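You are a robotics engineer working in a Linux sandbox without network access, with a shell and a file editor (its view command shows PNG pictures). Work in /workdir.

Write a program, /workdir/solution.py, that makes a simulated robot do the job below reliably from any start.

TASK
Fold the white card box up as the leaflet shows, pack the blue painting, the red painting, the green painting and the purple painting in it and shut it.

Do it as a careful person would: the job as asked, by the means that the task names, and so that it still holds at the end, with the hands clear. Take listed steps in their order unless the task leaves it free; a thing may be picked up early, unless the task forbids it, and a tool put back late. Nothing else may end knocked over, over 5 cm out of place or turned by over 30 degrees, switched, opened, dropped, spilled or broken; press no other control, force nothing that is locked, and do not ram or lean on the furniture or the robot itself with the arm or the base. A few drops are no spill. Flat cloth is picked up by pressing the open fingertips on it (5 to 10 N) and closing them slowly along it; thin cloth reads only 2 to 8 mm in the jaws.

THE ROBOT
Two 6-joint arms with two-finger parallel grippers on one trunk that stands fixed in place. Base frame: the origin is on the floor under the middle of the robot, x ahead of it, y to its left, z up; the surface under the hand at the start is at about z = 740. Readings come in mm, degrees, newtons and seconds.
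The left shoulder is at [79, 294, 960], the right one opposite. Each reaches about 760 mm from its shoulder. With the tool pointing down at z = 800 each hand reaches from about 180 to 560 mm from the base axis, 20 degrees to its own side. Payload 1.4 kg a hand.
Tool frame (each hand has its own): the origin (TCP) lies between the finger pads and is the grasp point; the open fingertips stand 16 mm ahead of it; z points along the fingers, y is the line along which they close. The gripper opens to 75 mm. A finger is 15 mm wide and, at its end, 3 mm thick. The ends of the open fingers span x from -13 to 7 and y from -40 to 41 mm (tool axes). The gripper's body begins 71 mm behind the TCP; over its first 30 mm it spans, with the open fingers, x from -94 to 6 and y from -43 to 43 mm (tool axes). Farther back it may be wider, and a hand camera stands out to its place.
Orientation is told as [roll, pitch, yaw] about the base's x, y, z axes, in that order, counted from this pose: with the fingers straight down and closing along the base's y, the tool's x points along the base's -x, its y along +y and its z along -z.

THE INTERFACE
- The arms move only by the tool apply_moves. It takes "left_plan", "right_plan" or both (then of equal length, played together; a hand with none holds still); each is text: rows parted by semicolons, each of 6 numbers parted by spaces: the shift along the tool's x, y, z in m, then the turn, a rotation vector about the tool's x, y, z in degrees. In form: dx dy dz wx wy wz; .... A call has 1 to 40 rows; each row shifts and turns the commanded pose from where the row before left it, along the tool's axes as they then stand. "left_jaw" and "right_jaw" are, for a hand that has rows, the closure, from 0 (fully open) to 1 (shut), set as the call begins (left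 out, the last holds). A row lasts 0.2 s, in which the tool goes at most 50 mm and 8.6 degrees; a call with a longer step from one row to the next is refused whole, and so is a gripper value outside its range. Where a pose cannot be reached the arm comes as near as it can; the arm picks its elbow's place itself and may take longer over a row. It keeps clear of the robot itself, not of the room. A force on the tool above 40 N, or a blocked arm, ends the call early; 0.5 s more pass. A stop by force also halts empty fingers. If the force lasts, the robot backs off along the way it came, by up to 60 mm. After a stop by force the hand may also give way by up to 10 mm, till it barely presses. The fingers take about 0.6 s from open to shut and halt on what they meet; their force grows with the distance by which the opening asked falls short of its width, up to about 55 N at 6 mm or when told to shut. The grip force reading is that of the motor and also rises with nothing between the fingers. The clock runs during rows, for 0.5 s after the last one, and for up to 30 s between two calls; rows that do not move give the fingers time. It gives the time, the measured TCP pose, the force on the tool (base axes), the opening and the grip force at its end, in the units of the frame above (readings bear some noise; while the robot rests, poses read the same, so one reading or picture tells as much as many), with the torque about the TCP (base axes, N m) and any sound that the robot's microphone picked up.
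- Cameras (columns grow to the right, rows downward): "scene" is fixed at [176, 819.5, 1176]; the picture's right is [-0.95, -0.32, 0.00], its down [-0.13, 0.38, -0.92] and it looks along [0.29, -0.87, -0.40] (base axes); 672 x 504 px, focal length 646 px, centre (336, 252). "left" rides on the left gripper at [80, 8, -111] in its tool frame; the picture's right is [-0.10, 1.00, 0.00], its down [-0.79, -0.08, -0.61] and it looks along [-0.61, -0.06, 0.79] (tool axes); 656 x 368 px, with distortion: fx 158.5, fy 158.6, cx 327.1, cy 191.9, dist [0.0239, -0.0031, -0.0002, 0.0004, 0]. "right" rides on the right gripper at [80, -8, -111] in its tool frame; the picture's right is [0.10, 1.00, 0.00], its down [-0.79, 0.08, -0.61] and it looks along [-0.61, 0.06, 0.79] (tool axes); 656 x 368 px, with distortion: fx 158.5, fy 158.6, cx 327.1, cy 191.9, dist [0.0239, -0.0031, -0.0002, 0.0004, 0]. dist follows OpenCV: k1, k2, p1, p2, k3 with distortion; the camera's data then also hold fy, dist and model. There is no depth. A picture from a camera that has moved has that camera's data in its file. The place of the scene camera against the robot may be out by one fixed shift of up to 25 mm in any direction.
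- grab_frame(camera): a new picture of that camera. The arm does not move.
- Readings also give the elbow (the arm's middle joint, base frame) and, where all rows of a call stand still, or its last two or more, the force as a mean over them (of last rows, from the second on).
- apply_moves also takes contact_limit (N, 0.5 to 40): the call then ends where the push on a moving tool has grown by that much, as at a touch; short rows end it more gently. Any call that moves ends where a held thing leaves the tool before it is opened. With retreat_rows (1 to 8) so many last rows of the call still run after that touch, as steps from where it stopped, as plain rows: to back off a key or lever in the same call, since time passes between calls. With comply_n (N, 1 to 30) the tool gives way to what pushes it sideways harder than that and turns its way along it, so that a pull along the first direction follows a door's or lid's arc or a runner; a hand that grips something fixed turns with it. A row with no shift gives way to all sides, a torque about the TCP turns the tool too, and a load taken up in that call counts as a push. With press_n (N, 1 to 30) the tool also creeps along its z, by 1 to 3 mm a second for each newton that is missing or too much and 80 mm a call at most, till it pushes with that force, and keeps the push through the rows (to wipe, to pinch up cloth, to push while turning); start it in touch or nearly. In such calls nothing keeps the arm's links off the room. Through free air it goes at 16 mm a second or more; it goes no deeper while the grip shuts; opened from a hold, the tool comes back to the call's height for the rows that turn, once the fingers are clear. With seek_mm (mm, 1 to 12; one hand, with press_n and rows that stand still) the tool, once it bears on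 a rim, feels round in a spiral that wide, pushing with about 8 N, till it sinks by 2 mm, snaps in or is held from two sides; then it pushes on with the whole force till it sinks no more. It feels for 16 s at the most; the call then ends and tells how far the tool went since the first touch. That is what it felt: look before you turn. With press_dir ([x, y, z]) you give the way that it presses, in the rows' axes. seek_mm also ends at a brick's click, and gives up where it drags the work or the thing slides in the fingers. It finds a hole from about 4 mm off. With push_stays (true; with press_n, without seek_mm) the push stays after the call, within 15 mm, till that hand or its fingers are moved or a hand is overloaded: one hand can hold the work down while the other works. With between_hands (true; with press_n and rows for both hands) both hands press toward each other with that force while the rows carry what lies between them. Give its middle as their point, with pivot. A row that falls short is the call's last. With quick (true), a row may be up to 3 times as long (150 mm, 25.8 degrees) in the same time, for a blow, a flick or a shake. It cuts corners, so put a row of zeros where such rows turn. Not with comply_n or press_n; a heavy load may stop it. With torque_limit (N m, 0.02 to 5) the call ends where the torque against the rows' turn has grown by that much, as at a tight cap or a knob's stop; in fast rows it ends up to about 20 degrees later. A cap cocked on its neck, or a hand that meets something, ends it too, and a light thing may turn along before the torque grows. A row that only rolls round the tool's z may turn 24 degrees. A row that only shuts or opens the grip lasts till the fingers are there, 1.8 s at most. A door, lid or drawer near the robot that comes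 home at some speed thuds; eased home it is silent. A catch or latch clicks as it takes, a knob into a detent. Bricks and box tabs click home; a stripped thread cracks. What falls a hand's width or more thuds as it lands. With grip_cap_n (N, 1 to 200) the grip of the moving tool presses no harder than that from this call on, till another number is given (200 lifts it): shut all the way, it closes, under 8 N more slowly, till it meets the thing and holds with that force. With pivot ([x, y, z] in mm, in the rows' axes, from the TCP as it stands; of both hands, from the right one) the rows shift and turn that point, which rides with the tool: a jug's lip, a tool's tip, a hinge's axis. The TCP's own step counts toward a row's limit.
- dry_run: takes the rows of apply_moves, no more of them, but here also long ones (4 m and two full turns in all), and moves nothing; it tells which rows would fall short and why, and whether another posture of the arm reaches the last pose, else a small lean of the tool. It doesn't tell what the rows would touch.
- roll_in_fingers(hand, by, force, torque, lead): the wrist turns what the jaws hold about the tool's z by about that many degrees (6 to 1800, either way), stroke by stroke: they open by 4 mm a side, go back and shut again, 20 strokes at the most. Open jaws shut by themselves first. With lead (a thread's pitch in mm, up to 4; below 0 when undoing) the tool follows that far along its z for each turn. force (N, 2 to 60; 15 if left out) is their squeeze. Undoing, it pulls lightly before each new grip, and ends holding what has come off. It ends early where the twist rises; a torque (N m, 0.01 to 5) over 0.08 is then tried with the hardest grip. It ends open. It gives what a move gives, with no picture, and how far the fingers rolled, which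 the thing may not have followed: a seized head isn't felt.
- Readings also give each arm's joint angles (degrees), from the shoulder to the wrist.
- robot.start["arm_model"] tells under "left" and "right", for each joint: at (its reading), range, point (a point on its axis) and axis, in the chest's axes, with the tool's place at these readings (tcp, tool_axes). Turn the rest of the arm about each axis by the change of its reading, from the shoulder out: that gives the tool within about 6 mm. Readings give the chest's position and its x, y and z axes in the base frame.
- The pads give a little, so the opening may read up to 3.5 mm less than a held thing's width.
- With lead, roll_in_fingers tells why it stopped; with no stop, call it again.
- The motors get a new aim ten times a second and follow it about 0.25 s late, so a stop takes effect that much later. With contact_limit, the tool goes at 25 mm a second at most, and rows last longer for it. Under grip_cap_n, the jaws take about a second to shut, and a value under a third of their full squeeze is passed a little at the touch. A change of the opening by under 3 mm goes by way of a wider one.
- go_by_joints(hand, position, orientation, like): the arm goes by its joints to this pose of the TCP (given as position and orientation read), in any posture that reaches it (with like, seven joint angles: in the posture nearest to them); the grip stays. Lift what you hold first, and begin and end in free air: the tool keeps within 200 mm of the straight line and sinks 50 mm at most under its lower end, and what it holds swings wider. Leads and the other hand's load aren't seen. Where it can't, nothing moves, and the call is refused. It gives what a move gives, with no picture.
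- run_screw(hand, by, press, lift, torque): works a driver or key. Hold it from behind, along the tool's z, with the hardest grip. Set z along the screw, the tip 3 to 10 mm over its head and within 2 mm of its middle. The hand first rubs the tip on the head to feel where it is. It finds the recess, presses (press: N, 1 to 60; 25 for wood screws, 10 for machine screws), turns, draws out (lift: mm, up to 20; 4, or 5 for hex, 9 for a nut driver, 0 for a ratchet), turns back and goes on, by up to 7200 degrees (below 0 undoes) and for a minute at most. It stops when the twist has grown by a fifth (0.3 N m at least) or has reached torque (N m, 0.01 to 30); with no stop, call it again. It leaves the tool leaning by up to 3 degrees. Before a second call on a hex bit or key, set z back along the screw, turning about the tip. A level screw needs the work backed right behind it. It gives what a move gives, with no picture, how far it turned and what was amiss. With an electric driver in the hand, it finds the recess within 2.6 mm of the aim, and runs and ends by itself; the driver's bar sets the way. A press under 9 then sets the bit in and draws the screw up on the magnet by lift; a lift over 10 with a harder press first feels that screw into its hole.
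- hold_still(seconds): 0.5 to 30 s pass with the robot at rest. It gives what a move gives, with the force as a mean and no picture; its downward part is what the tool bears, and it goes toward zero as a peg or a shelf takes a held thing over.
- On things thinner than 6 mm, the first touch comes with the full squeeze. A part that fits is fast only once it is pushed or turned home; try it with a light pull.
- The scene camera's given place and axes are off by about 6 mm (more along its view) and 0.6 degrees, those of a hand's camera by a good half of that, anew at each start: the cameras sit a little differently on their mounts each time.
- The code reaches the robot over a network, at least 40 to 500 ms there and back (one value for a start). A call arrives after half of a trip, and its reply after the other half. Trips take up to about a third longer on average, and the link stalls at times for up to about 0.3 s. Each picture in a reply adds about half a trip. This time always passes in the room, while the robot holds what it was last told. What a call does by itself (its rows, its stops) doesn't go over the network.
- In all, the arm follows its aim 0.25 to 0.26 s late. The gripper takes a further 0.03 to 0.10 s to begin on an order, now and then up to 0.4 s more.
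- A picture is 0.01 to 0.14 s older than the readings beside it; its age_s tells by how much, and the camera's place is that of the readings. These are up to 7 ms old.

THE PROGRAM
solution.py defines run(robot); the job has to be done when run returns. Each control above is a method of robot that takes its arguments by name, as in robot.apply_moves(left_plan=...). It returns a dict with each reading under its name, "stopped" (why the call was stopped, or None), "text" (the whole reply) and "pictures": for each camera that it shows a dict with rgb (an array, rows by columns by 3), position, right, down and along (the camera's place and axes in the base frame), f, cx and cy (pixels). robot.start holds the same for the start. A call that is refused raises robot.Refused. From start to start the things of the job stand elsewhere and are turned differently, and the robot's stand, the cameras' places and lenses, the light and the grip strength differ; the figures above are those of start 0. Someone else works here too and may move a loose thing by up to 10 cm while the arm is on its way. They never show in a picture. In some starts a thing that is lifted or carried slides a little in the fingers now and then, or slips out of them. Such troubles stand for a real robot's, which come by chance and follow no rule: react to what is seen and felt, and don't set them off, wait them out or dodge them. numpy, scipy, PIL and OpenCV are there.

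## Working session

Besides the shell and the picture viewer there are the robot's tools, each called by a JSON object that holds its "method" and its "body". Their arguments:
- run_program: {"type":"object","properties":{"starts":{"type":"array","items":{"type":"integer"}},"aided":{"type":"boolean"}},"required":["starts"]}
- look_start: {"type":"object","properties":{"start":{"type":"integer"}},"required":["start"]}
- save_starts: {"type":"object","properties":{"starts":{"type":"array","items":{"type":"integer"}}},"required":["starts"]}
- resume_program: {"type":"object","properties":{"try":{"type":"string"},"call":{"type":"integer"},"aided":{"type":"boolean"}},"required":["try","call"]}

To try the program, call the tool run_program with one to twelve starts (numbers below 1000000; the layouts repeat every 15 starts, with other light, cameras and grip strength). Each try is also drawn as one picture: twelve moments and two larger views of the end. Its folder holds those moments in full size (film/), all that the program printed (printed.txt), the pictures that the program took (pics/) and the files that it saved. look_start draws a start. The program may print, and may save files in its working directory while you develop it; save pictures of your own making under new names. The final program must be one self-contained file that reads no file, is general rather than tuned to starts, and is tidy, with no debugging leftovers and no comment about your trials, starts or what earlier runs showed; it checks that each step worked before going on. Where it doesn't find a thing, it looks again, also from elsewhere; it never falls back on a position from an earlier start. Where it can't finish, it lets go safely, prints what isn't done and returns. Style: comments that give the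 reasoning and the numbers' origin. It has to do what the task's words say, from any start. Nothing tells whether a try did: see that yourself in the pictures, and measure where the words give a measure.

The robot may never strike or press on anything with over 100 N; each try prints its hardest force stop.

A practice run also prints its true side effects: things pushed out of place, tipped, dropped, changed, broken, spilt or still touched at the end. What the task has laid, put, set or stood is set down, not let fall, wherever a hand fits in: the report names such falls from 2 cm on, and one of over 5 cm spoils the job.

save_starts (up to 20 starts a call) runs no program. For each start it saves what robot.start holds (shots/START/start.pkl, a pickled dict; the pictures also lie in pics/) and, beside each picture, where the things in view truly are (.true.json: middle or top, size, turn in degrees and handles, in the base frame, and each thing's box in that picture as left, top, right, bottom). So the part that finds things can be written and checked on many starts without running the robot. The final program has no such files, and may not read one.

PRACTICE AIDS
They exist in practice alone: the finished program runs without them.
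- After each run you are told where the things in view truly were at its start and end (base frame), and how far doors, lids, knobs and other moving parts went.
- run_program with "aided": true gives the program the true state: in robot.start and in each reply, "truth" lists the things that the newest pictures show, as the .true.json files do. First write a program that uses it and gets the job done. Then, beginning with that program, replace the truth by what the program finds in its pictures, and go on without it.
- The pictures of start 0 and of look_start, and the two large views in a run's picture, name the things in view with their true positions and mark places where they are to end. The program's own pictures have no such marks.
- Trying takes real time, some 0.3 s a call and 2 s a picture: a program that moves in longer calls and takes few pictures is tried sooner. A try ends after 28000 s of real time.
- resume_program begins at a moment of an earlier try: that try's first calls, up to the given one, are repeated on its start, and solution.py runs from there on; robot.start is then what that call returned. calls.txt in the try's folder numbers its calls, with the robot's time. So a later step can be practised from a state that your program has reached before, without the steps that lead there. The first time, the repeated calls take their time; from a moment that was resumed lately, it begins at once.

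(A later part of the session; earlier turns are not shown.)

```bash
cd /workdir/dev && cat p_lid.py
```

```text
# -------------------------------------------------------------------------------------------------- the front wall and the lid

# From the blank: the height of the front and back walls, the width of the front's top, and how far the flat front reaches out.
WALL, RIDGE, FRONT_EDGE = 43.2, 6.5, 91.3


def on_front(front, r=36.0, face=1):
    """A point on the front wall's outer (1) or inner (-1) face, r from its crease."""
    return HINGE + r * unit(front) + face * CARD / 2 * unit(front - 90)


def on_inner(front, bend, r):
    """Where a fingertip touches the inner wall, r from the ridge, when that wall is bent by `bend` against the front."""
    ridge = HINGE + WALL * unit(front) + RIDGE * unit(front + min(bend - 8, 90))
    return ridge + r * unit(front + bend) + np.interp(bend, [60, 120], [4.5, 1.5]) * unit(front + bend - 90)


def on_lid(wall, lid, r):
    """A point on the outside of the lid, r beyond its crease, in the frame of the back wall's crease."""
    return HINGE + WALL * unit(wall) + r * unit(wall + lid) + CARD / 2 * unit(wall + lid - 90)


def behind(wall):
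    """Where shut fingertips touch the back wall's outside, just under its top."""
    return HINGE + (WALL - 4.2) * unit(wall) + np.interp(wall, [40, 80], [6, 4]) * unit(wall - 90)


class Maker(Folder):
    """The work on the rolled front wall and on the lid. Its tables list places along the panels' paths, with the creases' forces."""

    def front_station(self):
        frame = self.crease('front')
        s = station(self.rig[facing_hand(frame)], frame, 30, [((100, 0, 0), 15), ((0, 0, 80), 5), ((45, 0, 15), -15)])
        # A finger widens away from its camera; this shift keeps it in the gap between the two ears.
        s.frame = shifted(frame, 8 * s.pose(np.zeros(3))[:3, 0] * [1, 1, 0])
        return s

    def hold_for_front(self, s, path):
        self.begin(s, path, [(x, y) for x in (-40, 0, 40) for y in (35, 50)])

    def crease_roll(self):
        """Sets the crease at the front wall's top, which is as stiff as the one at its foot and so won't bend by a push alone.

        The front is scooped upright and taken between the open fingers. The inner fingertip then presses the wall back down
        just below that crease, while the outer finger keeps the part beyond it upright. The other hand stays down.
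        """
        s, out = self.front_station(), FRONT_EDGE + 10

        def scooped(a):
            push = min(a / 18, 1) * 2.6 * unit(a + 90) - np.interp(a, [30, 70], [3.5, 0]) * unit(a)
            return s.at(FRONT_EDGE * unit(a) - [2.5, 0, min(10, 4 + a / 2)], np.interp(a, [50, 90], [15, 8]), push)

        def bent(front, lean, force):
            return s.at(on_front(front, 34, -1), lean, force * unit(0.7 * front - 90), -1)
        self.hold_for_front(s, [s.pose([out, 0, 50], 15), s.pose([0, 0, 80], 8), s.pose([15, 0, 58]), s.pose([34, 0, 3], -25, -1),
                                s.pose([-20, 0, 50], 20, -1), s.pose([0, 0, 5])])
        self.expect(front=14, top=44)
        self.rig.move({s.hand: [s.at([out, 0, z], 15) for z in (20, 2)]}, mm=8)
        for angles in ((6,), (18, 30), (42, 54), (66, 78)):
            self.work(s, [scooped(a) for a in angles], mm=6, rest=1)
        s.gap = 16
        self.work(s, s.at([-8, 0, 60], 4, -3 * X, -1), s.gap, mm=6)
        self.work(s, s.at([-6, 0, 35], 0, -2 * X, -1), mm=6)
        s.gap = 20
        down = (72, -6, 1.5), (60, -12, 4), (45, -16, 8), (30, -20, 11), (15, -24, 13), (0, -25, 15)
        self.work(s, [bent(*step) for step in down], s.gap, mm=4, rest=1)
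        s.gap = 40
        away = [s.at([25, 0, 50], 15, finger=-1), s.at([35, 0, 85], 20, finger=-1)]
        self.work(s, [bent(10, -5, 5), bent(25, 5, 0)] + away, s.gap, mm=7)

    def roll_front(self):
        """Raises the front against the ears and sweeps the inner wall over them, with the inner fingertip.

        The outer finger comes down outside and then closes in to back the front wall. An inner wall that is already bent
        sharply would duck under the fingertip, so the front is then raised by the outer finger instead.
        """
        s, front, bend = self.front_station(), self.angles['front'], self.bend
        sharp = bend > 60
        s.gap = 72 if sharp else 48
        first = s.pose(on_front(front) + 16 * X, 52) if sharp else s.pose(on_inner(front, bend, 26) + 18 * X, 20, -1)
        path = [shifted(first, 45 * Z), first, s.pose(on_front(88), 22), s.pose([-20, 0, 5], 0, -1)]
        if self.held:
            self.rig.move({s.hand: path[0]}, {s.hand: s.gap})
        else:
            self.hold_for_front(s, path)
        self.rig.move({s.hand: first}, mm=9)
        self.rig.heard, self.angles['top'] = '', 47
        self.expect(front=51, inner=bend - 47)
        if sharp:
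            for front, s.gap, lean, force in ((62, 72, 50, 1.5), (78, 66, 45, 3.5), (89, 50, 36, 4.5)):
                self.work(s, s.at(on_front(front), lean, -force * X), s.gap, mm=4, rest=1)
            s.gap = 40
        else:
            up = (45, 52, 20, 20, 2, 185), (68, 54, 17, 20, 3.6, 200), (88, 56, 18, 22, 5, 212), (90, 69, 24, 24, 6, 226)
            for front, least, r, lean, force, way in up:
                self.work(s, s.at(on_inner(front, max(bend, least), r), lean, force * unit(way), -1), mm=4, rest=1)
        self.work(s, s.at(on_inner(90, 85, 28), 22, 7 * unit(243), -1), s.gap, mm=4, rest=1)
        s.gap = 40
        for bend, lean, force in ((103, 16, 8), (107, 14, 11), (112, 12, 15), (112, 12, 20)):
            self.work(s, s.at(on_inner(90, bend, 29), lean, force * unit(bend + 152), -1), s.gap, mm=4, rest=1)
            if s.tip(-1)[2] < WALL - 1:
                break
        # How deep the tip got tells how far the inner wall stays bent, should it have to be rolled again.
        self.bend = np.interp(s.tip(-1)[2], [20, 45], [72, 52])
        self.pinch_front(s, 3 if s.tip(-1)[2] < 32 else force - 5)

    def pinch_front(self, s, press):
        """Sinks the fingers astride the two walls, and shuts them half way down, which folds the inner wall against the ears."""
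        s.gap = 32
        self.work(s, [s.at([1.5, 0, z], lean, -press * Z - 2.5 * X) for z, lean in ((31, 6), (25, 0))], s.gap, mm=4, rest=1)
        if s.tip(-1)[2] > WALL - 1.7:
            raise Trouble('the inner wall does not go down')
        s.gap, self.bend = 15, 90
        self.work(s, s.at([1.5, 0, 22], 0, -8 * Z - 2 * X), 0, mm=4, rest=3)
        if s.arm.width < CARD + 2:
            raise Trouble('the inner wall slipped out of the fingers')
        self.seat_front(s)

    def reseat_front(self):
        """Takes a rolled front wall that stands but hasn't clicked, and seats it again."""
        s = self.front_station()
        self.hold_for_front(s, [s.pose([5, 0, 80]), s.pose([1.5, 0, 5])])
        self.expect(front=self.angles['front'], inner=self.angles['inner'])
        self.rig.heard = ''
        self.work(s, [s.at([5, 0, z]) for z in (55, 35)], mm=7)
        self.seat_front(s)

    def seat_front(self, s):
        """Brings the inner wall's tabs into the floor's slots, which is heard as a click, and presses them home.

        The tabs drag on the floor, so the walls are squeezed at their very foot. That puts the tabs over the slots, but they
        don't sink by themselves: the fingers slide up with a light grip and draw the walls down with a firm one.
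        """
        s.gap = 29
        self.work(s, [s.at([1.5, 0, z], 0, -press * Z - X) for z, press in ((20, 7), (5, 5))], s.gap, mm=4, rest=1)
        s.gap = RIDGE + CARD
        self.work(s, s.at([1.5, 0, 6], 0, -X), 0, mm=4, rest=3)
        for height, squeeze in ((16, 9), (19, 8), (22, 8), (25, 7), (25, 6)):
            self.work(s, s.at([1.5, 0, height], 0, 5 * Z), 0, mm=3, rest=2, grip_cap_n=squeeze)
            self.work(s, s.at([1.5, 0, 3], 0, -18 * Z), 0, mm=3, rest=2, grip_cap_n=18)
            if 'click' in self.rig.heard:
                break
        # The push is taken off before the fingers open, or they would strike the floor.
        wall, _, height = s.tip(0)
        self.work(s, s.at([wall, 0, height], 0, -2 * Z, 0))
        self.work(s, s.at([wall, 0, height + 1], finger=0), 22, rest=2, grip_cap_n=200)
        self.work(s, s.at([wall, 0, 60], finger=0), mm=9)
        # The ridge is pressed level at its inner edge, 8 mm from the crease that resists: that takes nearly 30 N.
        self.work(s, [s.at([wall - 1.5, 0, z], 0, -press * Z, 0) for z, press in ((56, 0), (48, 1), (46, 29))], 2, mm=3, rest=1)
        self.work(s, [s.at([wall - 1.5, 0, z], finger=0) for z in (46, 75)], mm=8)
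        self.let_go()
        self.clicked = 'click' in self.rig.heard
        if self.clicked:
            self.unsure = []
            self.angles.update(top=82, inner=98)
            self.expect(front=89.5)

    def raise_back(self):
        """Sets the creases of the back wall and the lid while the tray is empty and can be held down.

        The shut fingers go in under the folded flap and slide down the lid, which bends its crease and lifts the back wall's top
        a little. They then drive along the bench under that top and push the wall upright.
        """
        frame, end = self.crease('back'), 88
        places = [((215, 0, 6), 52), (on_lid(10, 40, 100), 52), ((40, 0, 3), 50), (behind(end), 50)]
        s = station(self.rig[facing_hand(frame)], frame, 0, places)
        self.begin(s, [s.pose([215, 0, 56], 52), s.pose(*places[1]), s.pose(*places[3])], [(0, 0), (0, -10), (0, -20)],
                   coming=[{'back': a, 'lid': 30} for a in np.linspace(40, end, 7)])
        self.expect(back=38, lid=17)
        self.rig.move({s.hand: s.pose([215, 0, 8], 52)}, mm=8)
        self.work(s, s.at([180, 0, 7], 52, -1.5 * X), mm=5)
        down = (2, 12, 128, 1), (6, 30, 118, 1.2), (9, 50, 100, 1.4), (10, 62, 80, 1.8), (10, 63, 45, 2.5), (10, 60, 25, 2.5)
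        self.work(s, [s.at(on_lid(wall, lid, r), 52, force * unit(wall + lid + 90)) for wall, lid, r, force in down], mm=7)
        self.work(s, [s.at([58, 0, 12], 50, -X), s.at([56, 0, 2], 50, -X - Z)], mm=6, rest=1)
        self.work(s, s.at([42, 0, 2], 50, -4 * X - 2 * Z), mm=3, rest=1)
        self.sweep(s, lambda a: (behind(a), 50), lambda a: np.interp(a, [14, 50], [4, 5.5]) * unit(max(140, a + 90)), 5, end)
        away = [s.at([70, 0, 25], 52), s.at([130, 0, 45], 52), s.at([150, 0, 90], 45)]
        self.work(s, [s.at(behind(65), 50, 2 * unit(155)), s.at(behind(45), 50)] + away, mm=7)
        self.let_go()

    def shut(self):
        """One hand props the front wall while the other brings the back wall and the lid over; then the first tucks the flap in.

        The packed tray can't be held down, so nothing pushes upward. The rear hand's upper fingertip pushes the lid near its
        crease, where the push raises the back wall first and the wings pass inside the heels.
        """
        back, front, wall, lid = self.crease('back'), self.crease('front'), self.angles['back'], self.angles['lid']
        first, clear = on_lid(wall, lid, 47), ((200, 0, 110), 52, -1)
        rear = station(self.rig[facing_hand(back)], back, 57,
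                       [clear, (first, 52, -1), (on_lid(90, 84, 42), 40, -1), (on_lid(90, 90, 42), 30, -1)])
        fore = station(self.rig[other(rear.hand)], front, 0, [((30, 0, 80), 45), ((4, 0, 28), 45), ((20, 0, 31), 8)])
        self.approach({rear.hand: rear.pose(*clear), fore.hand: fore.pose([30, 0, 80], 45)}, {rear.hand: rear.gap - 2, fore.hand: 0})
        self.expect(back=wall, lid=lid)
        self.rig.move({rear.hand: [rear.pose(first + out * X, 52, -1) for out in (70, 12)],
                       fore.hand: [fore.pose([15, 0, 25], 45), fore.pose([6, 0, 22], 45)]}, mm=9)
        over = [(0.7 * wall + 27, lid + 6, 47, 0.8, 52), (0.35 * wall + 58, lid + 13, 46, 1.6, 50), (90, lid / 2 + 32, 45, 2.7, 46),
                (90, 58, 44, 3.7, 44), (90, 73, 43, 4.6, 42), (90, 84, 42, 6, 40)]
        for wall, lid, r, force, lean in over:
            p, push = on_lid(wall, lid, r), force * unit(max(180, wall + lid + 80))
            self.rig.move({rear.hand: rear.at(p, lean, push, -1), fore.hand: fore.at([3.5, 0, 22], 45, push[0] * X)}, mm=5, rest=1)
            # Pressing on would crush a wing that has landed on a wall.
            if rear.tip(-1)[2] > p[2] + 18:
                raise Trouble('the lid does not come down')
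        self.rig.move({rear.hand: rear.at(on_lid(90, 84, 42), 40, -7 * Z, -1), fore.hand: fore.at([10, 0, 22], 45)}, mm=4)
        self.rig.move({fore.hand: [fore.at([45, 0, 25], 40), fore.at([36, 0, 29], 8)]}, mm=9)
        self.tuck_flap(rear, fore)
        self.angles.update(back=88, lid=94, flap=85)

    def tuck_flap(self, rear, fore):
        """The flap has come down outside the front wall. It is pushed in while the lid is let up a little, and then pressed down.

        The rear hand rolls about its lower fingertip, which backs the box; how far that tip is pushed tells how far the box slid.
        """
        prop = rear.tip()

        def both(x, z, lean, push, lift, press, **options):
            at_flap = fore.at([x - (rear.tip()[0] - CARD / 2), 0, z], lean, push)
            at_back = rear.at(prop, 40 + lift, 0.6 * push[0] * X - press * Z)
            self.rig.move({fore.hand: at_flap, rear.hand: at_back}, mm=4, rest=1, **options)
        inward = [(22, 30, 8, 0, 0, 7), (17, 30, 8, 1.5, 0, 6), (13, 38, 8, 2.5, 3, 4), (7, 48, 9, 3, 6, 3),
                  (-2, 50, 12, 3.5, 8, 2.5), (-10, 50, 15, 4, 9, 2.5), (-12, 50, 16, 4.5, 9, 2.5)]
        for x, z, lean, force, lift, press in inward:
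            both(x, z, lean, -force * X, lift, press)
        for lift, press in ((5, 7), (1, 10), (-2, 12)):
            both(-9, 50, 17, Z - 4 * X, lift, press, deg=3)
        self.rig.move({fore.hand: [fore.at([8, 0, 56], 17), fore.at([50, 0, 80], 17)], rear.hand: rear.at(prop, 38, -12 * Z)}, mm=6)
        self.rig.move({rear.hand: rear.at(prop, 36, -13 * Z)}, mm=4, rest=1)
        self.rig.move({rear.hand: [rear.at(prop + 3 * X, 40), rear.at([20, 0, 60], 40), rear.at([60, 0, 120], 30)]}, mm=8)
```

```bash
cd /workdir/dev && cat p_bench.py
```

```text
# ------------------------------------------------------------------------------------------------------------- what is where

# Places (x, y, turn, pitch) from which the two hands between them see all of the bench that they reach.
LOOKOUTS = [{hand: tool([x, -y * SIGN[hand], TABLE + 150], turn * SIGN[hand], pitch) for hand in HANDS} for x, y, turn, pitch
            in ((350, 270, 0, 0), (540, 250, 0, 15), (430, 110, 20, 5), (480, 370, -15, 10), (300, 200, 0, -15))]
# Three different views of the box from above (ahead of it, aside, turn).
OVERVIEWS = [(-10, 90, 35), (60, 110, 80), (-70, 130, 10)]
BOTH_OPEN = dict.fromkeys(HANDS, OPEN)


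class Bench:
    """What is known of the box and the paintings, and the looks that keep it true.

    `B` is the box's pose and `angles` are its creases. `unsure` lists groups of creases that were worked since they were last
    seen; `hidden` ones are locked in the front wall, and `cracked` ones are bent by too little for the pictures to tell.
    `held` is the hand that holds the card down, with its pose and push. `tries` counts the goes at each piece of work.
    `clicked` tells whether the front wall's tabs were heard, and `bend` how far its inner part is bent at rest, as felt.
    """

    def __init__(self, robot):
        self.rig, self.held, self.tries = Rig(robot), None, collections.Counter()
        self.B, self.angles, self.unsure, self.hidden, self.cracked = None, dict.fromkeys(CREASES, 0.0), [], (), set()
        self.clicked, self.bend = False, 46.0
        self.paintings, self.packed = {}, []

    def calibrate(self):
        """Finds the flat blank, from where the hands are or else from the lookouts, and measures the arms against it."""
        for lookout in (None, *LOOKOUTS):
            if lookout:
                self.rig.travel(lookout)
            view, C, support = max(((view, *find_blank(view)) for view in map(self.rig.look, HANDS)), key=lambda seen: seen[2])
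            if support:
                self.B = survey(self.rig, level_pose(view.pose, C))
                return
        raise Trouble('the flat box is not to be seen')

    def travel(self, goals, jaws=None):
        self.rig.travel(goals, jaws, self.standing())

    def expect(self, **angles):
        """Notes where the work in hand should leave these creases; the next look tells where it has."""
        self.angles.update(angles)
        self.unsure.append(tuple(angles))
        self.tries.update(list(angles))
        self.cracked -= set(angles)

    def gapes(self, name):
        """Whether a fingertip fits under the panel's edge."""
        return name in self.cracked or self.angles[name] > 10

    def look(self):
        """Finds the box and its unsure creases, from where the hands are or else from above. Tells whether the hands stayed."""
        found = False
        for k, overview in enumerate((None, *OVERVIEWS)):
            if overview:
                self.look_down(*overview)
            fit = track([self.rig.look(hand) for hand in HANDS], self.B, self.angles, self.unsure, self.hidden)
            # Even a true fit misses some edges, where white lies before white or in shadow.
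            if fit.found > 50 and fit.share > 0.6 - 0.04 * k and fit.doubt < 2.5:
                known = {name: fit.angles[name] for name in CREASES if fit.shows(name, self.angles[name])}
                self.B, self.angles, found = fit.B, {**self.angles, **known}, True
                self.unsure = list(filter(None, (tuple(name for name in group if name not in known) for group in self.unsure)))
                if not self.unsure:
                    break
        self.unsure = []
        if not found:
            raise Trouble('the box is not to be seen')
        return k == 0

    def look_down(self, ahead, aside, turn):
        """Brings both cameras over the floor and the unsure panels, just above the highest card."""
        if self.held:
            self.let_go()
        rims = dict(zip(NAMES, outlines(placed(self.B, self.angles))))
        middle = np.mean([rims[name].mean(0) for name in ['floor'] + [group[0] for group in self.unsure]], 0)
        height = max(TABLE + 115, max(P[:, 2].max() for P in rims.values()) + 30)
        goals = {}
        for hand in HANDS:
            G = tool([middle[0] + ahead, middle[1] - aside * SIGN[hand], height], turn * SIGN[hand], 5)
            goals[hand] = self.rig.reachable(hand, G, goals.get(other(hand)))
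        self.travel(goals, BOTH_OPEN)

    def approach(self, goals, jaws):
        """Flies to poses that were planned for the box, and makes sure from there that it is still where it was."""
        planned = self.B
        self.travel(goals, jaws)
        stayed = self.look()
        # The fingertips come down 9 mm from an edge; half of that is left for the arms' own error.
        if gone(planned, self.B, 150) > 4.5:
            raise Moved
        if not stayed:
            self.travel(goals, jaws)

    def under(self, P):
        """The height of what a painting at P lies on: the bench, the tray's floor or a packed painting."""
        if (np.abs(ap(inv(self.B), P[:3, 3])[:2]) > [90, 68]).any():
            return TABLE
        below = [Q for Q in map(self.paintings.get, self.packed) if gone(P, Q, 0) < PAINTING[0] / 2]
        return max([TABLE + CARD] + [Q[2, 3] + PAINTING[2] for Q in below])

    def notice(self, colours, least=0.5):
        """Notes those of these paintings that the hands' cameras see well."""
        views = [self.rig.look(hand) for hand in HANDS]
        for colour in colours:
            quality, P, view = max(((*find_painting(view, colour), view) for view in views), key=lambda seen: seen[0])
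            if quality > 0.2 and self.under(P) > TABLE:
                quality, P = find_painting(view, colour, self.under(P), P[:2, 3], (60, 60))
            if quality > least:
                self.paintings[colour] = P

    def seek(self, colour):
        """A painting's pose. If it is missing, it is looked for from here and from each lookout, the second time less strictly."""
        for least, lookout in itertools.product((0.5, 0.3), (None, *LOOKOUTS)):
            if colour in self.paintings:
                break
            if lookout:
                self.travel(lookout, BOTH_OPEN)
            self.notice(set(HUES) - set(self.paintings) if least > 0.4 else [colour], least)
        if colour not in self.paintings:
            raise Trouble('the %s painting is not to be seen' % colour)
        return self.paintings[colour]

    def crease(self, name, along=0.0):
        """The frame under a crease, `along` from its middle: x points out over the panel as if it lay flat, and z up."""
        parent, point, axis = PANELS[name][:3]
        flat = tf(np.array([np.cross(Z, axis), -axis, Z]).T, np.array([*point, 0]) + np.abs(axis) * along)
        return self.B @ frames(self.angles)[parent] @ flat

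    def spots(self, frame, across, along):
        """A grid of places in a crease's frame, in the floor's coordinates."""
        return [ap(inv(self.B) @ frame, [u, v, 0])[:2] for u in across for v in along]

    def standing(self, coming=(), names=NAMES):
        """Those of these panels that stand up, now or at one of the `coming` sets of angles, in the form that hand_room takes."""
        out = {}
        for change in ({}, *coming):
            for name, F in frames({**self.angles, **change}).items():
                points = RIMS[NAMES.index(name)]
                if name in names and ap(F, points)[:, 2].max() > 16:
                    out[name, F.tobytes()] = (inv(self.B @ F), points.min(0), points.max(0))
        return list(out.values())

    def let_go(self):
        """Lifts the hand that holds the card down: the load first, so that the tip doesn't drag the box."""
        holder, T, push = self.held
        self.held = None
        self.rig.move({holder: [(T, 0.1 * push), shifted(T, 8 * Z), shifted(T, 20 * Z)]}, mm=5)
        self.rig.move({holder: shifted(T, 70 * Z)}, mm=15)

    def back_off(self):
        """Takes the load off the hands, opens what they may grip and draws them out, along their fingers if they can."""
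        self.held = None
        poses = {hand: self.rig[hand].pose for hand in HANDS}
        with contextlib.suppress(Trouble):
            self.rig.move(poses, {hand: min(OPEN, self.rig[hand].width + 14) for hand in HANDS}, rest=1, grip_cap_n=200)
        poses = {hand: self.rig.reachable(hand, shifted(T, 12 * Z), room=0) for hand, T in poses.items()}
        with contextlib.suppress(Trouble):
            self.rig.move(poses, mm=6)
        for hand, T in poses.items():
            rise = np.clip(TABLE + 120 - T[2, 3], 0, 70)
            ways = [self.rig.reachable(hand, shifted(T, rise * way)) for way in (-T[:3, 2], Z, Z + 0.5 * X)]
            with contextlib.suppress(Trouble):
                self.rig.move({hand: max(ways, key=lambda G: min(self.rig[hand].room(G), 2))})


class Packer(Bench):
    """The handling of the paintings, which are gripped across their width."""

    def grasp(self, P, target):
        """The hand, and its poses for taking a painting from P and leaving it at the target; it leans only if it has to."""
        hand, lid = 'left' if P[1, 3] + target[1, 3] > 0 else 'right', self.standing(names=COVER)

        def best_way_round(T, pitch, roll):
            # The lowest corner of a fingertip stays 3 mm above what the painting lies on.
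            height = 3 + 6 * np.sin(np.radians(abs(pitch))) + 25 * np.sin(np.radians(abs(roll)))
            ways = [T @ tool([0, 0, height], flip, pitch, roll) for flip in (0, 180)]
            return max(((min(self.rig[hand].room(shifted(G, h * Z)) for h in (0, 50)), G) for G in ways), key=lambda way: way[0])

        def option(pitch, roll):
            (a, G), (b, end) = (best_way_round(T, pitch, roll) for T in (P, target))
            clear = min(hand_room(shifted(T, h * Z), 62, lid) for T in (G, end) for h in (0, 50))
            return min(a, b, 6) + 0.3 * min(clear, 18) - 0.08 * abs(pitch) - 0.5 * abs(roll), G, end
        options = (option(pitch, roll) for pitch in range(-30, 41, 5) for roll in range(-12, 13, 4))
        return (hand, *max(options, key=lambda way: way[0])[1:])

    def sight(self, hand, colour, P, within):
        """Looks for a painting near P, and notes its pose the same way round as P. Right at P, less proof will do."""
        quality, seen = find_painting(self.rig.look(hand), colour, P[2, 3], P[:2, 3], (within, within))
        if seen is None or quality < (0.12 if gone(P, seen, 0) < 12 else 0.33):
            raise Trouble('the %s painting is not where it was' % colour)
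        self.paintings[colour] = seen if abs(wrap(yaw_of(seen) - yaw_of(P))) < 90 else slid(seen, (0, 0, 180))
        return self.paintings[colour]

    def shift_painting(self, colour, target):
        """Takes a painting to the target. It counts as lost from when the hand sets out until it is seen again."""
        P = self.seek(colour)
        del self.paintings[colour]
        hand, G, end = self.grasp(P, target)
        boxed = P[2, 3] > TABLE + 1
        self.travel({hand: shifted(G, 55 * Z), other(hand): PARK[other(hand)]}, {hand: 62 if boxed else 72})
        seen = self.sight(hand, colour, P, 150)
        if gone(P, seen, 40) > 20:
            raise Moved
        G = seen @ inv(P) @ G
        self.rig.move({hand: shifted(G, 20 * Z)})
        self.rig.settle(hand, 1.5)
        self.rig.move({hand: G}, mm=6)
        del self.paintings[colour]

        # As it may slip, it flies just high enough to pass the other paintings, and rises only to cross the tray's 45 mm wall.
        low, high = (shifted(G, Z * (TABLE + height - P[2, 3])) for height in (27, 53))
        beside, above = (shifted(end, Z * (TABLE + height - target[2, 3])) for height in (27, 53))
        if boxed:
            way = [high, above]
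        elif target[2, 3] < TABLE + 1:
            way = [low, beside]
        else:
            x, x_from = (ap(inv(self.B), T[:3, 3])[0] for T in (target, P))
            out = self.B[:3, 0] * (150 * np.sign(x_from) - x)
            way = [low, shifted(beside, out), shifted(above, out), above]
        try:
            self.rig.grip(hand, G, 25, PAINTING[1])
            for go, T in zip((self.rig.move, self.rig.fly, self.rig.move, self.rig.move), way):
                self.check_grip(hand, colour)
                go({hand: T})
            self.check_grip(hand, colour)
            self.set_down(hand, end)
        except Trouble:
            # A painting that is still held is put back, so that opening the hand won't drop it.
            if self.has_painting(hand):
                self.rig.fly({hand: way[0]}, over=high[2, 3])
                self.set_down(hand, G)
            raise
        self.sight(hand, colour, target, 70)

    def has_painting(self, hand):
        """The pads give, so the opening reads about 3 mm less than a held thing's width."""
        return abs(self.rig[hand].width + 3 - PAINTING[1]) < 5

    def check_grip(self, hand, colour):
        if not self.has_painting(hand):
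            raise Trouble('the %s painting is not in the fingers' % colour)

    def set_down(self, hand, G):
        """Lowers the held thing until it bears, and opens no wider than the tray allows."""
        self.rig.move({hand: [shifted(G, 4 * Z), (G, -2 * Z)]}, mm=6)
        self.rig.move({hand: G}, {hand: 60}, rest=1, grip_cap_n=200)
        self.rig.move({hand: shifted(G, 55 * Z)}, mm=12)
```

```bash
cd /workdir/dev && cat p_fold.py
```

```text
# ---------------------------------------------------------------------------------------------------------- working the card

# The hinge, in a crease's frame.
HINGE = CARD / 2 * Z
# A fingertip is 12 mm wide and 3 mm thick.
TIP_HALF = 6.0


def unit(deg):
    """A direction in a crease's frame: 0 points out along the flat panel, 90 up, and 180 in over the crease."""
    return np.array([np.cos(np.radians(deg)), 0.0, np.sin(np.radians(deg))])


def facing_hand(frame):
    """The hand on whose side a crease's panel lies."""
    return 'left' if frame[1, 0] > 0 else 'right'


class Station:
    """A hand at work across a crease, with places and forces given in the crease's frame.

    The fingers close across the crease. `flip` is the hand's way round, and `pitch` leans it along the crease, which puts one
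    corner of each fingertip lowest. `finger` picks the outer fingertip (1), the inner one (-1) or the point between them (0).
    """

    def __init__(self, arm, frame, gap, flip, pitch=0.0):
        self.arm, self.hand, self.frame, self.gap, self.flip, self.pitch = arm, arm.hand, frame, gap, flip, pitch

    def offset(self, finger):
        return np.array([TIP_HALF * np.clip(self.pitch / 5, -1, 1), (1 if self.flip else -1) * finger * self.gap / 2, 0])

    def pose(self, p, lean=0.0, finger=1):
        """The hand's pose with that fingertip at p and the fingers pointing inward by `lean`."""
        R = rot(Y, lean) @ rot(Z, 90 + 180 * self.flip) @ rot(Y, -self.pitch) @ DOWN
        return self.frame @ tf(R, p - R @ self.offset(finger))

    def at(self, p, lean=0.0, push=(0, 0, 0), finger=1):
        """The waypoint at which that fingertip also exerts a push."""
        T, force = self.pose(p, lean, finger), self.frame[:3, :3] @ push
        return T, np.r_[force, np.cross(ap(self.frame, p) - T[:3, 3], force)]

    def tip(self, finger=1):
        """Where that fingertip is."""
        return ap(inv(self.frame) @ self.arm.pose, self.offset(finger))

    def on_wall(self):
        """The pose for gripping an upright wall low down, with the fingers along it: it stands about 4 degrees short."""
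        return self.pose([2, 0, 19.3], 4, 0)


def station(arm, frame, gap, places):
    """The way round, and the least pitch, at which the arm reaches all these (place, lean) or (place, lean, finger)."""
    def merit(s):
        room = min(arm.room(s.pose(*place)) for place in places)
        return min(room, 10) - 0.1 * abs(s.pitch) + 0.01 * min(room, 40)
    return max((Station(arm, frame, gap, flip, pitch) for flip in (False, True) for pitch in range(-10, 36, 5)), key=merit)


class Folder(Bench):
    """The ways in which the two hands fold panels and move the box.

    A crease is elastic up to about 14 degrees and yields at some 200 N mm. It springs back to about 0.6 of the angle that it was
    bent to, less 8 degrees, so a wall must be pressed nearly flat to stay upright. No fingertip gets under a panel that lies
    flat, so the panel is first cracked: it is held down while the rest of the box is tilted up, which leaves its edge a few
    millimetres off the bench. The box is light, so one hand holds it down while the other works.
    """

    def stance(self, hand, poses, busy, force, coming):
        """The best of these poses for a pressing hand, while the other hand goes through the waypoints `busy`.

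        What counts is the least room to the other arm, the stand, the joints' ends and the standing panels, and then how upright
        the hand is. The controller judges by the commanded poses, which lie beyond the true ones by the push, so both count.
        """
        arm, worker, panels = self.rig[hand], self.rig[other(hand)], self.standing(coming)
        busy = [(worker.joints(T)[0], push) for T, push in map(waypoint, busy)]
        busy = [q for q, _ in busy] + [q + worker.effort(q, push) / STIFFNESS for q, push in busy if push.any()]
        busy = np.vstack([balls(worker.hand, q) for q in busy])
        radii = BALLS[:, 4:] + np.resize(BALLS[:, 4], len(busy))

        def merit(T):
            q, room = arm.joints(T)
            if room < 3:
                return room - 100
            told = q + arm.effort(q, np.r_[-force * Z, 0, 0, 0]) / STIFFNESS
            raised, spare = arm.joints(shifted(T, 70 * Z))
            gaps = [(cdist(balls(hand, j), busy) - radii).min() for j in (q, told, raised)]
            gaps += [trunk_room(hand, told), trunk_room(hand, raised), 2 * hand_room(T, 0, panels) - 7]
            room = min(room, spare, inverse(hand, forward(hand, told)[0])[1])
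            return min(*gaps, 3 * room, 25 + 100 * (arm.hardest(T) / force - 1), 45) - 10 * T[2, 2]

        def polished(T):
            # Leant by more than 30 degrees, the fingers would slide on the card.
            for step in (10, 10, 5, 5, 2.5):
                turned = [nudge(T, np.r_[step * way, 0, 0, 0]) for way in (X, -X, Y, -Y, Z, -Z)]
                T = max([T] + [G for G in turned if G[2, 2] < -0.85], key=merit)
            return T
        T = max(map(polished, sorted(poses, key=merit)[-4:]), key=merit)
        return shifted(T, Z * (TIP_HALF * abs(T[2, 0]) + 3 * abs(T[2, 1])))

    def begin(self, s, path, spots, force=20.0, coming=()):
        """Brings a hand to the start of its path, and presses the other one's shut fingers on one of the spots.

        The joints' friction may add 15 N to the reading, so 20 N is the most that stays clear of the stop at 40 N.
        """
        holder = other(s.hand)
        tilts = [np.eye(3)] + [rot(rot(Z, way + yaw_of(self.B)) @ X, lean) for way in range(0, 360, 45) for lean in (15, 28)]
        turns = [rot(Z, heading(self.B[:3, 3] - arm_base(holder)) + turn) @ DOWN for turn in range(-90, 91, 30)]
        poses = (tf(tilt @ turn, ap(self.B, [*spot, CARD])) for spot in spots for turn in turns for tilt in tilts)
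        T = self.stance(holder, poses, path, force, coming)
        self.approach({s.hand: path[0], holder: shifted(T, 60 * Z)}, {s.hand: s.gap, holder: 0})
        down, force = np.r_[-Z, 0, 0, 0], min(force, self.rig[holder].hardest(T))
        self.rig.move({holder: [shifted(T, 20 * Z), shifted(T, 3 * Z)]}, mm=9)
        self.rig.move({holder: [(T, 2 * down), (T, force * down)]}, mm=3)
        self.held = (holder, T, force * down)

    def work(self, s, path, gap=None, **options):
        """Moves a hand while the holding one leans against half of its sideways push; the bench's friction takes the rest.

        A panel that leaves a finger as it folds makes the controller stop, so the move is then taken up again.
        """
        path = path if isinstance(path, list) else [path]
        (holder, T, push), jaws = self.held, None if gap is None else {s.hand: gap}
        for way in (path, path[-1:], path[-1:]):
            with contextlib.suppress(Slip):
                self.rig.move({s.hand: way, holder: [(T, push - np.r_[w[1][:2] / 2, 0, 0, 0, 0]) for w in way]}, jaws, **options)
                break

    def sweep(self, s, place, need, start, end):
        """Pushes a panel round its crease, aiming a short stride ahead of the fingertip and as hard as it takes.

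        For the angle a, place(a) gives the tip's place and the hand's lean, and need(a) the expected force. What the tip stays
        short by is added to the push, at the arm's stiffness (N/mm, sideways and upright). Returns the angle reached.
        """
        a, extra, stalls = start, np.zeros(3), 0
        while a < end - 5 and stalls < 4:
            aim = min(end, a + np.interp(a, [10, 70], [13, 20]))
            p, lean = place(aim)
            T, push = s.at(p, lean, need((a + aim) / 2) + extra)
            self.work(s, (T, s.arm.bearable(s.arm.joints(T)[0], push, stuck=True)), mm=5, deg=4, rest=1)
            tip = s.tip()
            reached = max((b for b in np.arange(start, aim + 40) if (tip - place(b)[0]) @ need(b) >= 0), default=start)
            extra = (0.5 if reached > a + 8 else 0.9) * extra + [0.14, 0, 0.3] * (p - tip) + (reached <= a + 2) * unit(a + 90)
            a, stalls = (reached, 0) if reached > a + 2 else (a, stalls + 1)
        return a

    def crack(self, name, opposite, edge, width, along):
        """Cracks a panel `edge` wide by lifting the edge of the opposite one, whose crease lies `width` away.

        On so long a lever the crease takes about 1 N, which a fingertip bears by friction (0.4) if it is pressed against the
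        cut edge with 8 N; much more would buckle the card. The lean keeps the other finger off the card.
        """
        frame, reach, lean, squeeze, top = self.crease(opposite, along), edge + width, 8, 8.0, 33.0
        s = station(self.rig[facing_hand(frame)], frame, 45, [((edge + 10, 0, 0), lean), (reach * unit(top) - width * X, lean)])

        def arc(a, force=squeeze, out=0.0):
            return s.at((reach + out) * unit(a) - width * X, lean, min(a / 15, 1) * 250 / reach * unit(a + 90) - force * unit(a))
        self.begin(s, [s.pose([edge + 9, 0, 50], lean), arc(0), arc(top)], self.spots(frame, [-width - 0.4 * edge], [0]), 16)
        # The tip is set on the bench beside the card and slid up to it, so that the edge meets the pad and not the very end.
        self.rig.move({s.hand: [s.at([edge + 9, 0, z], lean) for z in (20, 5)]}, mm=9)
        self.rig.move({s.hand: s.at([edge + 9, 0, 0], lean, -2.5 * Z)}, mm=3)
        self.work(s, s.at([edge, 0, 0], lean, -4 * Z - 4 * X), mm=3, rest=1)
        self.work(s, s.at([edge, 0, 0], lean, -4 * Z - squeeze * X), mm=3)
        reached = 0.0
        for share, pace in ((0.06, 3), (0.3, 7), (0.52, 8), (0.75, 8), (1, 8)):
            self.work(s, arc(share * top), mm=pace)
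            x, _, z = s.tip() + width * X
            # Once the edge has slipped off, the squeeze swings the soft arm inward.
            if np.hypot(x, z) < reach - 18:
                self.work(s, s.at((x - width, 0, z + 15), lean))
                break
            reached = heading((x, z))
        else:
            self.work(s, [arc(0.7 * top), arc(0.4 * top), arc(0.35 * top, 0, 3), arc(0.35 * top, 0, 16)])
        self.let_go()
        if reached < 22:
            raise Trouble('the card slipped off the fingertip')
        self.angles[name] = 6.0
        self.cracked.add(name)

    def fold(self, name, edge, strength, end, spots, along=0.0, firm=0.0, upright=5.0):
        """Scoops up a cracked panel `edge` wide, lets it spring back, takes it again near its edge and presses it over to `end`.

        `strength` is the force near the edge that bends the crease, and `firm` what is added for the last 18 degrees, where the
        card's thickness resists. The scooping fingers end `upright` degrees from plumb.
        """
        frame, first = self.crease(name, along), self.angles[name]

        def ramp(a):
            """The panel's edge rides up the finger's pad. The tip stays low, so that it cannot slip over the edge."""
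            pad, below = np.clip(a + 3, 58, 90 - upright), np.interp(a, [5, 22, 55], [3, 4.5, edge - 15])
            return HINGE - CARD / 2 * unit(a + 90) + edge * unit(a) - below * unit(max(pad, a)), 90 - pad

        def wedge(a):
            """The push while scooping is mostly level, and so greater than the strength at first."""
            return np.interp(a, [35, 60], [1.8, 1.1]) * strength * unit(np.interp(a, [15, 35, 84], [152, 166, 176]))

        def place(a):
            """The tip lies on the panel's outer face, about 10 mm from its edge."""
            r = edge - np.interp(a, [100, 130], [11, 9])
            return HINGE - CARD / 2 * unit(a + 90) + r * unit(a), np.interp(a, [95, 140], [22, 31])

        def need(a):
            """The push grows as the crease is bent from its rest; a full push in free air would swing the tip over the edge."""
            bent = np.clip((a - first) / (0.67 * first + 13), 0.1, 1)
            return (bent * strength + np.interp(a, [end - 18, end], [0, firm])) * unit(np.interp(a, [55, 180], [150, 260]))

        def clear_of(a):
            return s.at(place(a)[0] + [10, 0, 40], 22)
        s = station(self.rig[facing_hand(frame)], frame, 30, [((edge + 9, 0, 0), 32), ramp(84), place(end)])
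        above = s.pose([edge + 9, 0, 50], 32) if first < 40 else s.pose(place(first)[0] + [14, 0, 40], 22)
        pressing = [s.at(*ramp(84), wedge(84)), s.at(*place(90), need(90)), s.at(*place(end), need(end))]
        self.begin(s, [above, *pressing, clear_of(0.45 * end)], spots)
        self.expect(**{name: first})
        if first < 40:
            self.rig.move({s.hand: [s.at([edge + 9, 0, z], 32) for z in (20, 5)]}, mm=9)
            self.rig.move({s.hand: s.at([edge + 9, 0, 0.5], 32, -3 * Z)}, mm=3)
            self.work(s, s.at([edge - 3, 0, 0.5], 32, -(strength + 2) * X - 3 * Z), mm=3.5, rest=1)
            reached = self.sweep(s, ramp, wedge, 8, 86)
            if reached < 45:
                raise Trouble('the fingertip did not get under the card')
            first = 0.6 * reached - 6
            self.work(s, [s.at(*ramp(reached - 20), 0.3 * wedge(reached)), s.at(*ramp(first))], mm=6)
        self.work(s, s.at(place(first)[0] + 12 * X - 2 * Z, 22), mm=8)
        reached = self.sweep(s, place, need, first, end)
        if reached > 160:
            self.work(s, s.at(*place(end), need(end)), rest=1)
        self.angles[name] = 0.6 * reached - 7
        # The finger goes back the way it came, to beyond the panel's rest: pushing a crease back would undo its set.
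        back = [s.at(*place(a), need(a) * max(0, 3 - k) / 6) for k, a in enumerate(np.arange(reached - 18, 0.45 * reached, -18))]
        self.work(s, back + [s.at(place(0.45 * reached)[0], 22), clear_of(0.45 * reached)], mm=7)
        self.let_go()

    def tuck(self, name, end):
        """Grips an ear near its end and turns it about its crease to `end`, where it nearly meets its side wall.

        Gripped, it can't catch on the card below, and it doesn't push its wall over as a pushed ear would.
        """
        side, (_, y), axis = PANELS[name][:3]
        frame, first = self.crease(side), self.angles[name]
        way = np.sign(y * frame[:3, 1] @ self.B[:3, 1])
        s = Station(self.rig[facing_hand(frame)], frame, 30, way < 0, 15)
        straight = s.pose([2, way * (abs(y) + (44 if name in EARS else 41)), 23], 4, 0)
        wall = self.B @ frames({side: 86})[side]

        def turned(e):
            return wall @ about(axis, e, [0, y, CARD / 2]) @ inv(wall) @ straight
        # The hand swings into the tray, so the other one holds its far half, or the flat front or back.
        spots = self.spots(frame, [-125, -150], [0, -35 * way]) + self.spots(frame, [-125, -150, -170], way * np.r_[140, -105, -140])
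        path = [shifted(turned(first), 45 * Z), *map(turned, np.linspace(first, end, 9)), turned(92) @ tf(None, -50 * Z)]
        self.begin(s, path, spots, 15)
        self.expect(**{name: 0.6 * end - 13})
        self.rig.move({s.hand: turned(first)}, mm=9)
        self.rig.grip(s.hand, turned(first), 25, CARD)
        self.rig.move({s.hand: [turned(e) for e in np.linspace(first, end, 12)[1:]]}, mm=8, deg=7.5, rest=2)
        self.rig.move({s.hand: [turned(e) for e in np.linspace(end, 92, 6)[1:]]}, mm=8, deg=7.5)
        self.drop_wall(s.hand, turned(92))
        self.let_go()

    def handle(self, moves, hands=HANDS, sides=SIDES, along=0.0):
        """The station at a side wall from which an arm best follows these moves of the box, clear of a raised lid; and its room."""
        lid = self.standing(names=COVER)

        def room(s):
            G = s.on_wall()
            poses = [shifted(G, 50 * Z), *(M @ G for M in moves), shifted(moves[-1] @ G, 50 * Z)]
            return min(*map(s.arm.room, poses), hand_room(G, 0, lid) - 8, hand_room(poses[0], s.gap, lid) - 8)
        options = (Station(self.rig[hand], self.crease(side, along), 36, flip, pitch)
                   for hand, side, flip, pitch in itertools.product(hands, sides, (False, True), (0, 12, 24)))
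        s = max(options, key=lambda s: min(room(s), 25) - 0.4 * s.pitch)
        return s, room(s)

    def take_wall(self, s):
        self.rig.move({s.hand: s.on_wall()}, mm=8)
        self.rig.grip(s.hand, s.on_wall(), 20, CARD)

    def drop_wall(self, hand, G):
        self.rig.move({hand: G}, {hand: 30}, rest=1, grip_cap_n=200)
        self.rig.move({hand: G @ tf(None, -50 * Z)}, mm=12)

    def drawn_in(self, B):
        """This place of the box, drawn back until the card is clear of the leaflet and the racks, which begin at x = 700."""
        far = np.vstack(outlines(placed(B, self.angles)))[:, 0].max()
        return slid(B, (min(0, 682 - far), 0, 0))

    def carry(self, target):
        """Slides the box toward the target by a side wall; only half of a wide turn if no arm reaches all the way."""
        moves = [np.eye(4)] + [self.drawn_in(blend(self.B, target, k / 6)) @ inv(self.B) for k in range(1, 7)]
        s, room = self.handle(moves, along=-25.0 * (self.angles['back'] > 15))
        if room < 5 and abs(wrap(yaw_of(target) - yaw_of(self.B))) > 30:
            self.carry(self.drawn_in(blend(self.B, target, 0.5)))
            return
        self.approach({s.hand: shifted(s.on_wall(), 50 * Z), other(s.hand): PARK[other(s.hand)]}, {s.hand: s.gap})
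        self.take_wall(s)
        # The wall is lifted a little, lest the hand press the box on the bench. What the arm still trails by is then made up.
        path = [shifted(M @ s.on_wall(), 6 * Z) for M in moves]
        self.rig.move({s.hand: path}, deg=3.5)
        self.B, end, aim = target, path[-1], path[-1]
        for _ in range(3):
            if gone(s.arm.pose, end, 100) < 8:
                break
            aim = slid(aim, np.clip(0.8 * np.r_[(end - s.arm.pose)[:2, 3], wrap(yaw_of(end) - yaw_of(s.arm.pose))], -8, 8))
            self.rig.move({s.hand: aim})
        self.B = level_pose(s.arm.pose, inv(target) @ end)
        self.drop_wall(s.hand, shifted(aim, -5 * Z))

    def drag(self, target):
        """Slides the flat blank to the target under a fingertip of each hand. The pads hold card better than the bench does."""
        M, spot, poses = target @ inv(self.B), np.array([-12, 0, CARD]), {}
        for frame in map(self.crease, SIDES):
            s = station(self.rig[facing_hand(frame)], frame, 0, [(spot, 12), (spot + 50 * Z, 12)])
            poses[s.hand] = s.pose(spot, 12)

        def dragged(T):
            way = (M @ T - T)[:3, 3]
            return M @ T, 2 * way / (np.linalg.norm(way) + 5) - 6 * Z
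        self.approach({hand: shifted(T, 55 * Z) for hand, T in poses.items()}, dict.fromkeys(HANDS, 0))
        self.rig.move({hand: [shifted(T, 20 * Z), shifted(T, 4 * Z)] for hand, T in poses.items()}, mm=9)
        self.rig.move({hand: (T, -6 * Z) for hand, T in poses.items()}, mm=3)
        self.rig.move({hand: dragged(T) for hand, T in poses.items()}, mm=7, rest=1)
        self.B = target
        self.rig.move({hand: [M @ T, shifted(M @ T, 60 * Z)] for hand, T in poses.items()})

    def heave(self, name, spots, hand, top):
        """Cracks a panel by holding it flat at one of the spots while a hand turns the tray up to `top` about its crease."""
        frame = self.crease(name)

        def tilt(a):
            return frame @ about(Y, a, HINGE) @ inv(frame)
        moves = [tilt(a) for a in (0, top / 2, top)]
        s = self.handle(moves, [hand], ['sideL'], 20)[0]
        G = s.on_wall()
        lever = np.linalg.norm(ap(inv(frame), G[:3, 3])[[0, 2]])

        def turned(a):
            # The hand bears the crease and the tray's weight, and leans toward the held panel so as not to pull it free.
            M = tilt(a)
            return M @ G, (M[:3, 2] * (260 / lever + 0.4) + M[:3, :3] @ frame[:3, 0]) * min(a / 15, 1)
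        self.begin(s, [shifted(G, 50 * Z)] + [M @ G for M in moves], spots)
        self.take_wall(s)
        self.work(s, [turned(share * top) for share in (0.33, 0.67, 1)], mm=8, deg=3, rest=1)
        self.work(s, [turned(0.67 * top), turned(0.4 * top), waypoint(tilt(0.3 * top) @ G)], mm=8, deg=3)
        # The panel is let go before the tray is set down, or it would be bent flat again.
        self.let_go()
        self.rig.move({hand: G}, mm=6, deg=3)
        self.drop_wall(hand, G)
        self.angles[name] = 0.4 * top - 7
        self.cracked.add(name)
```

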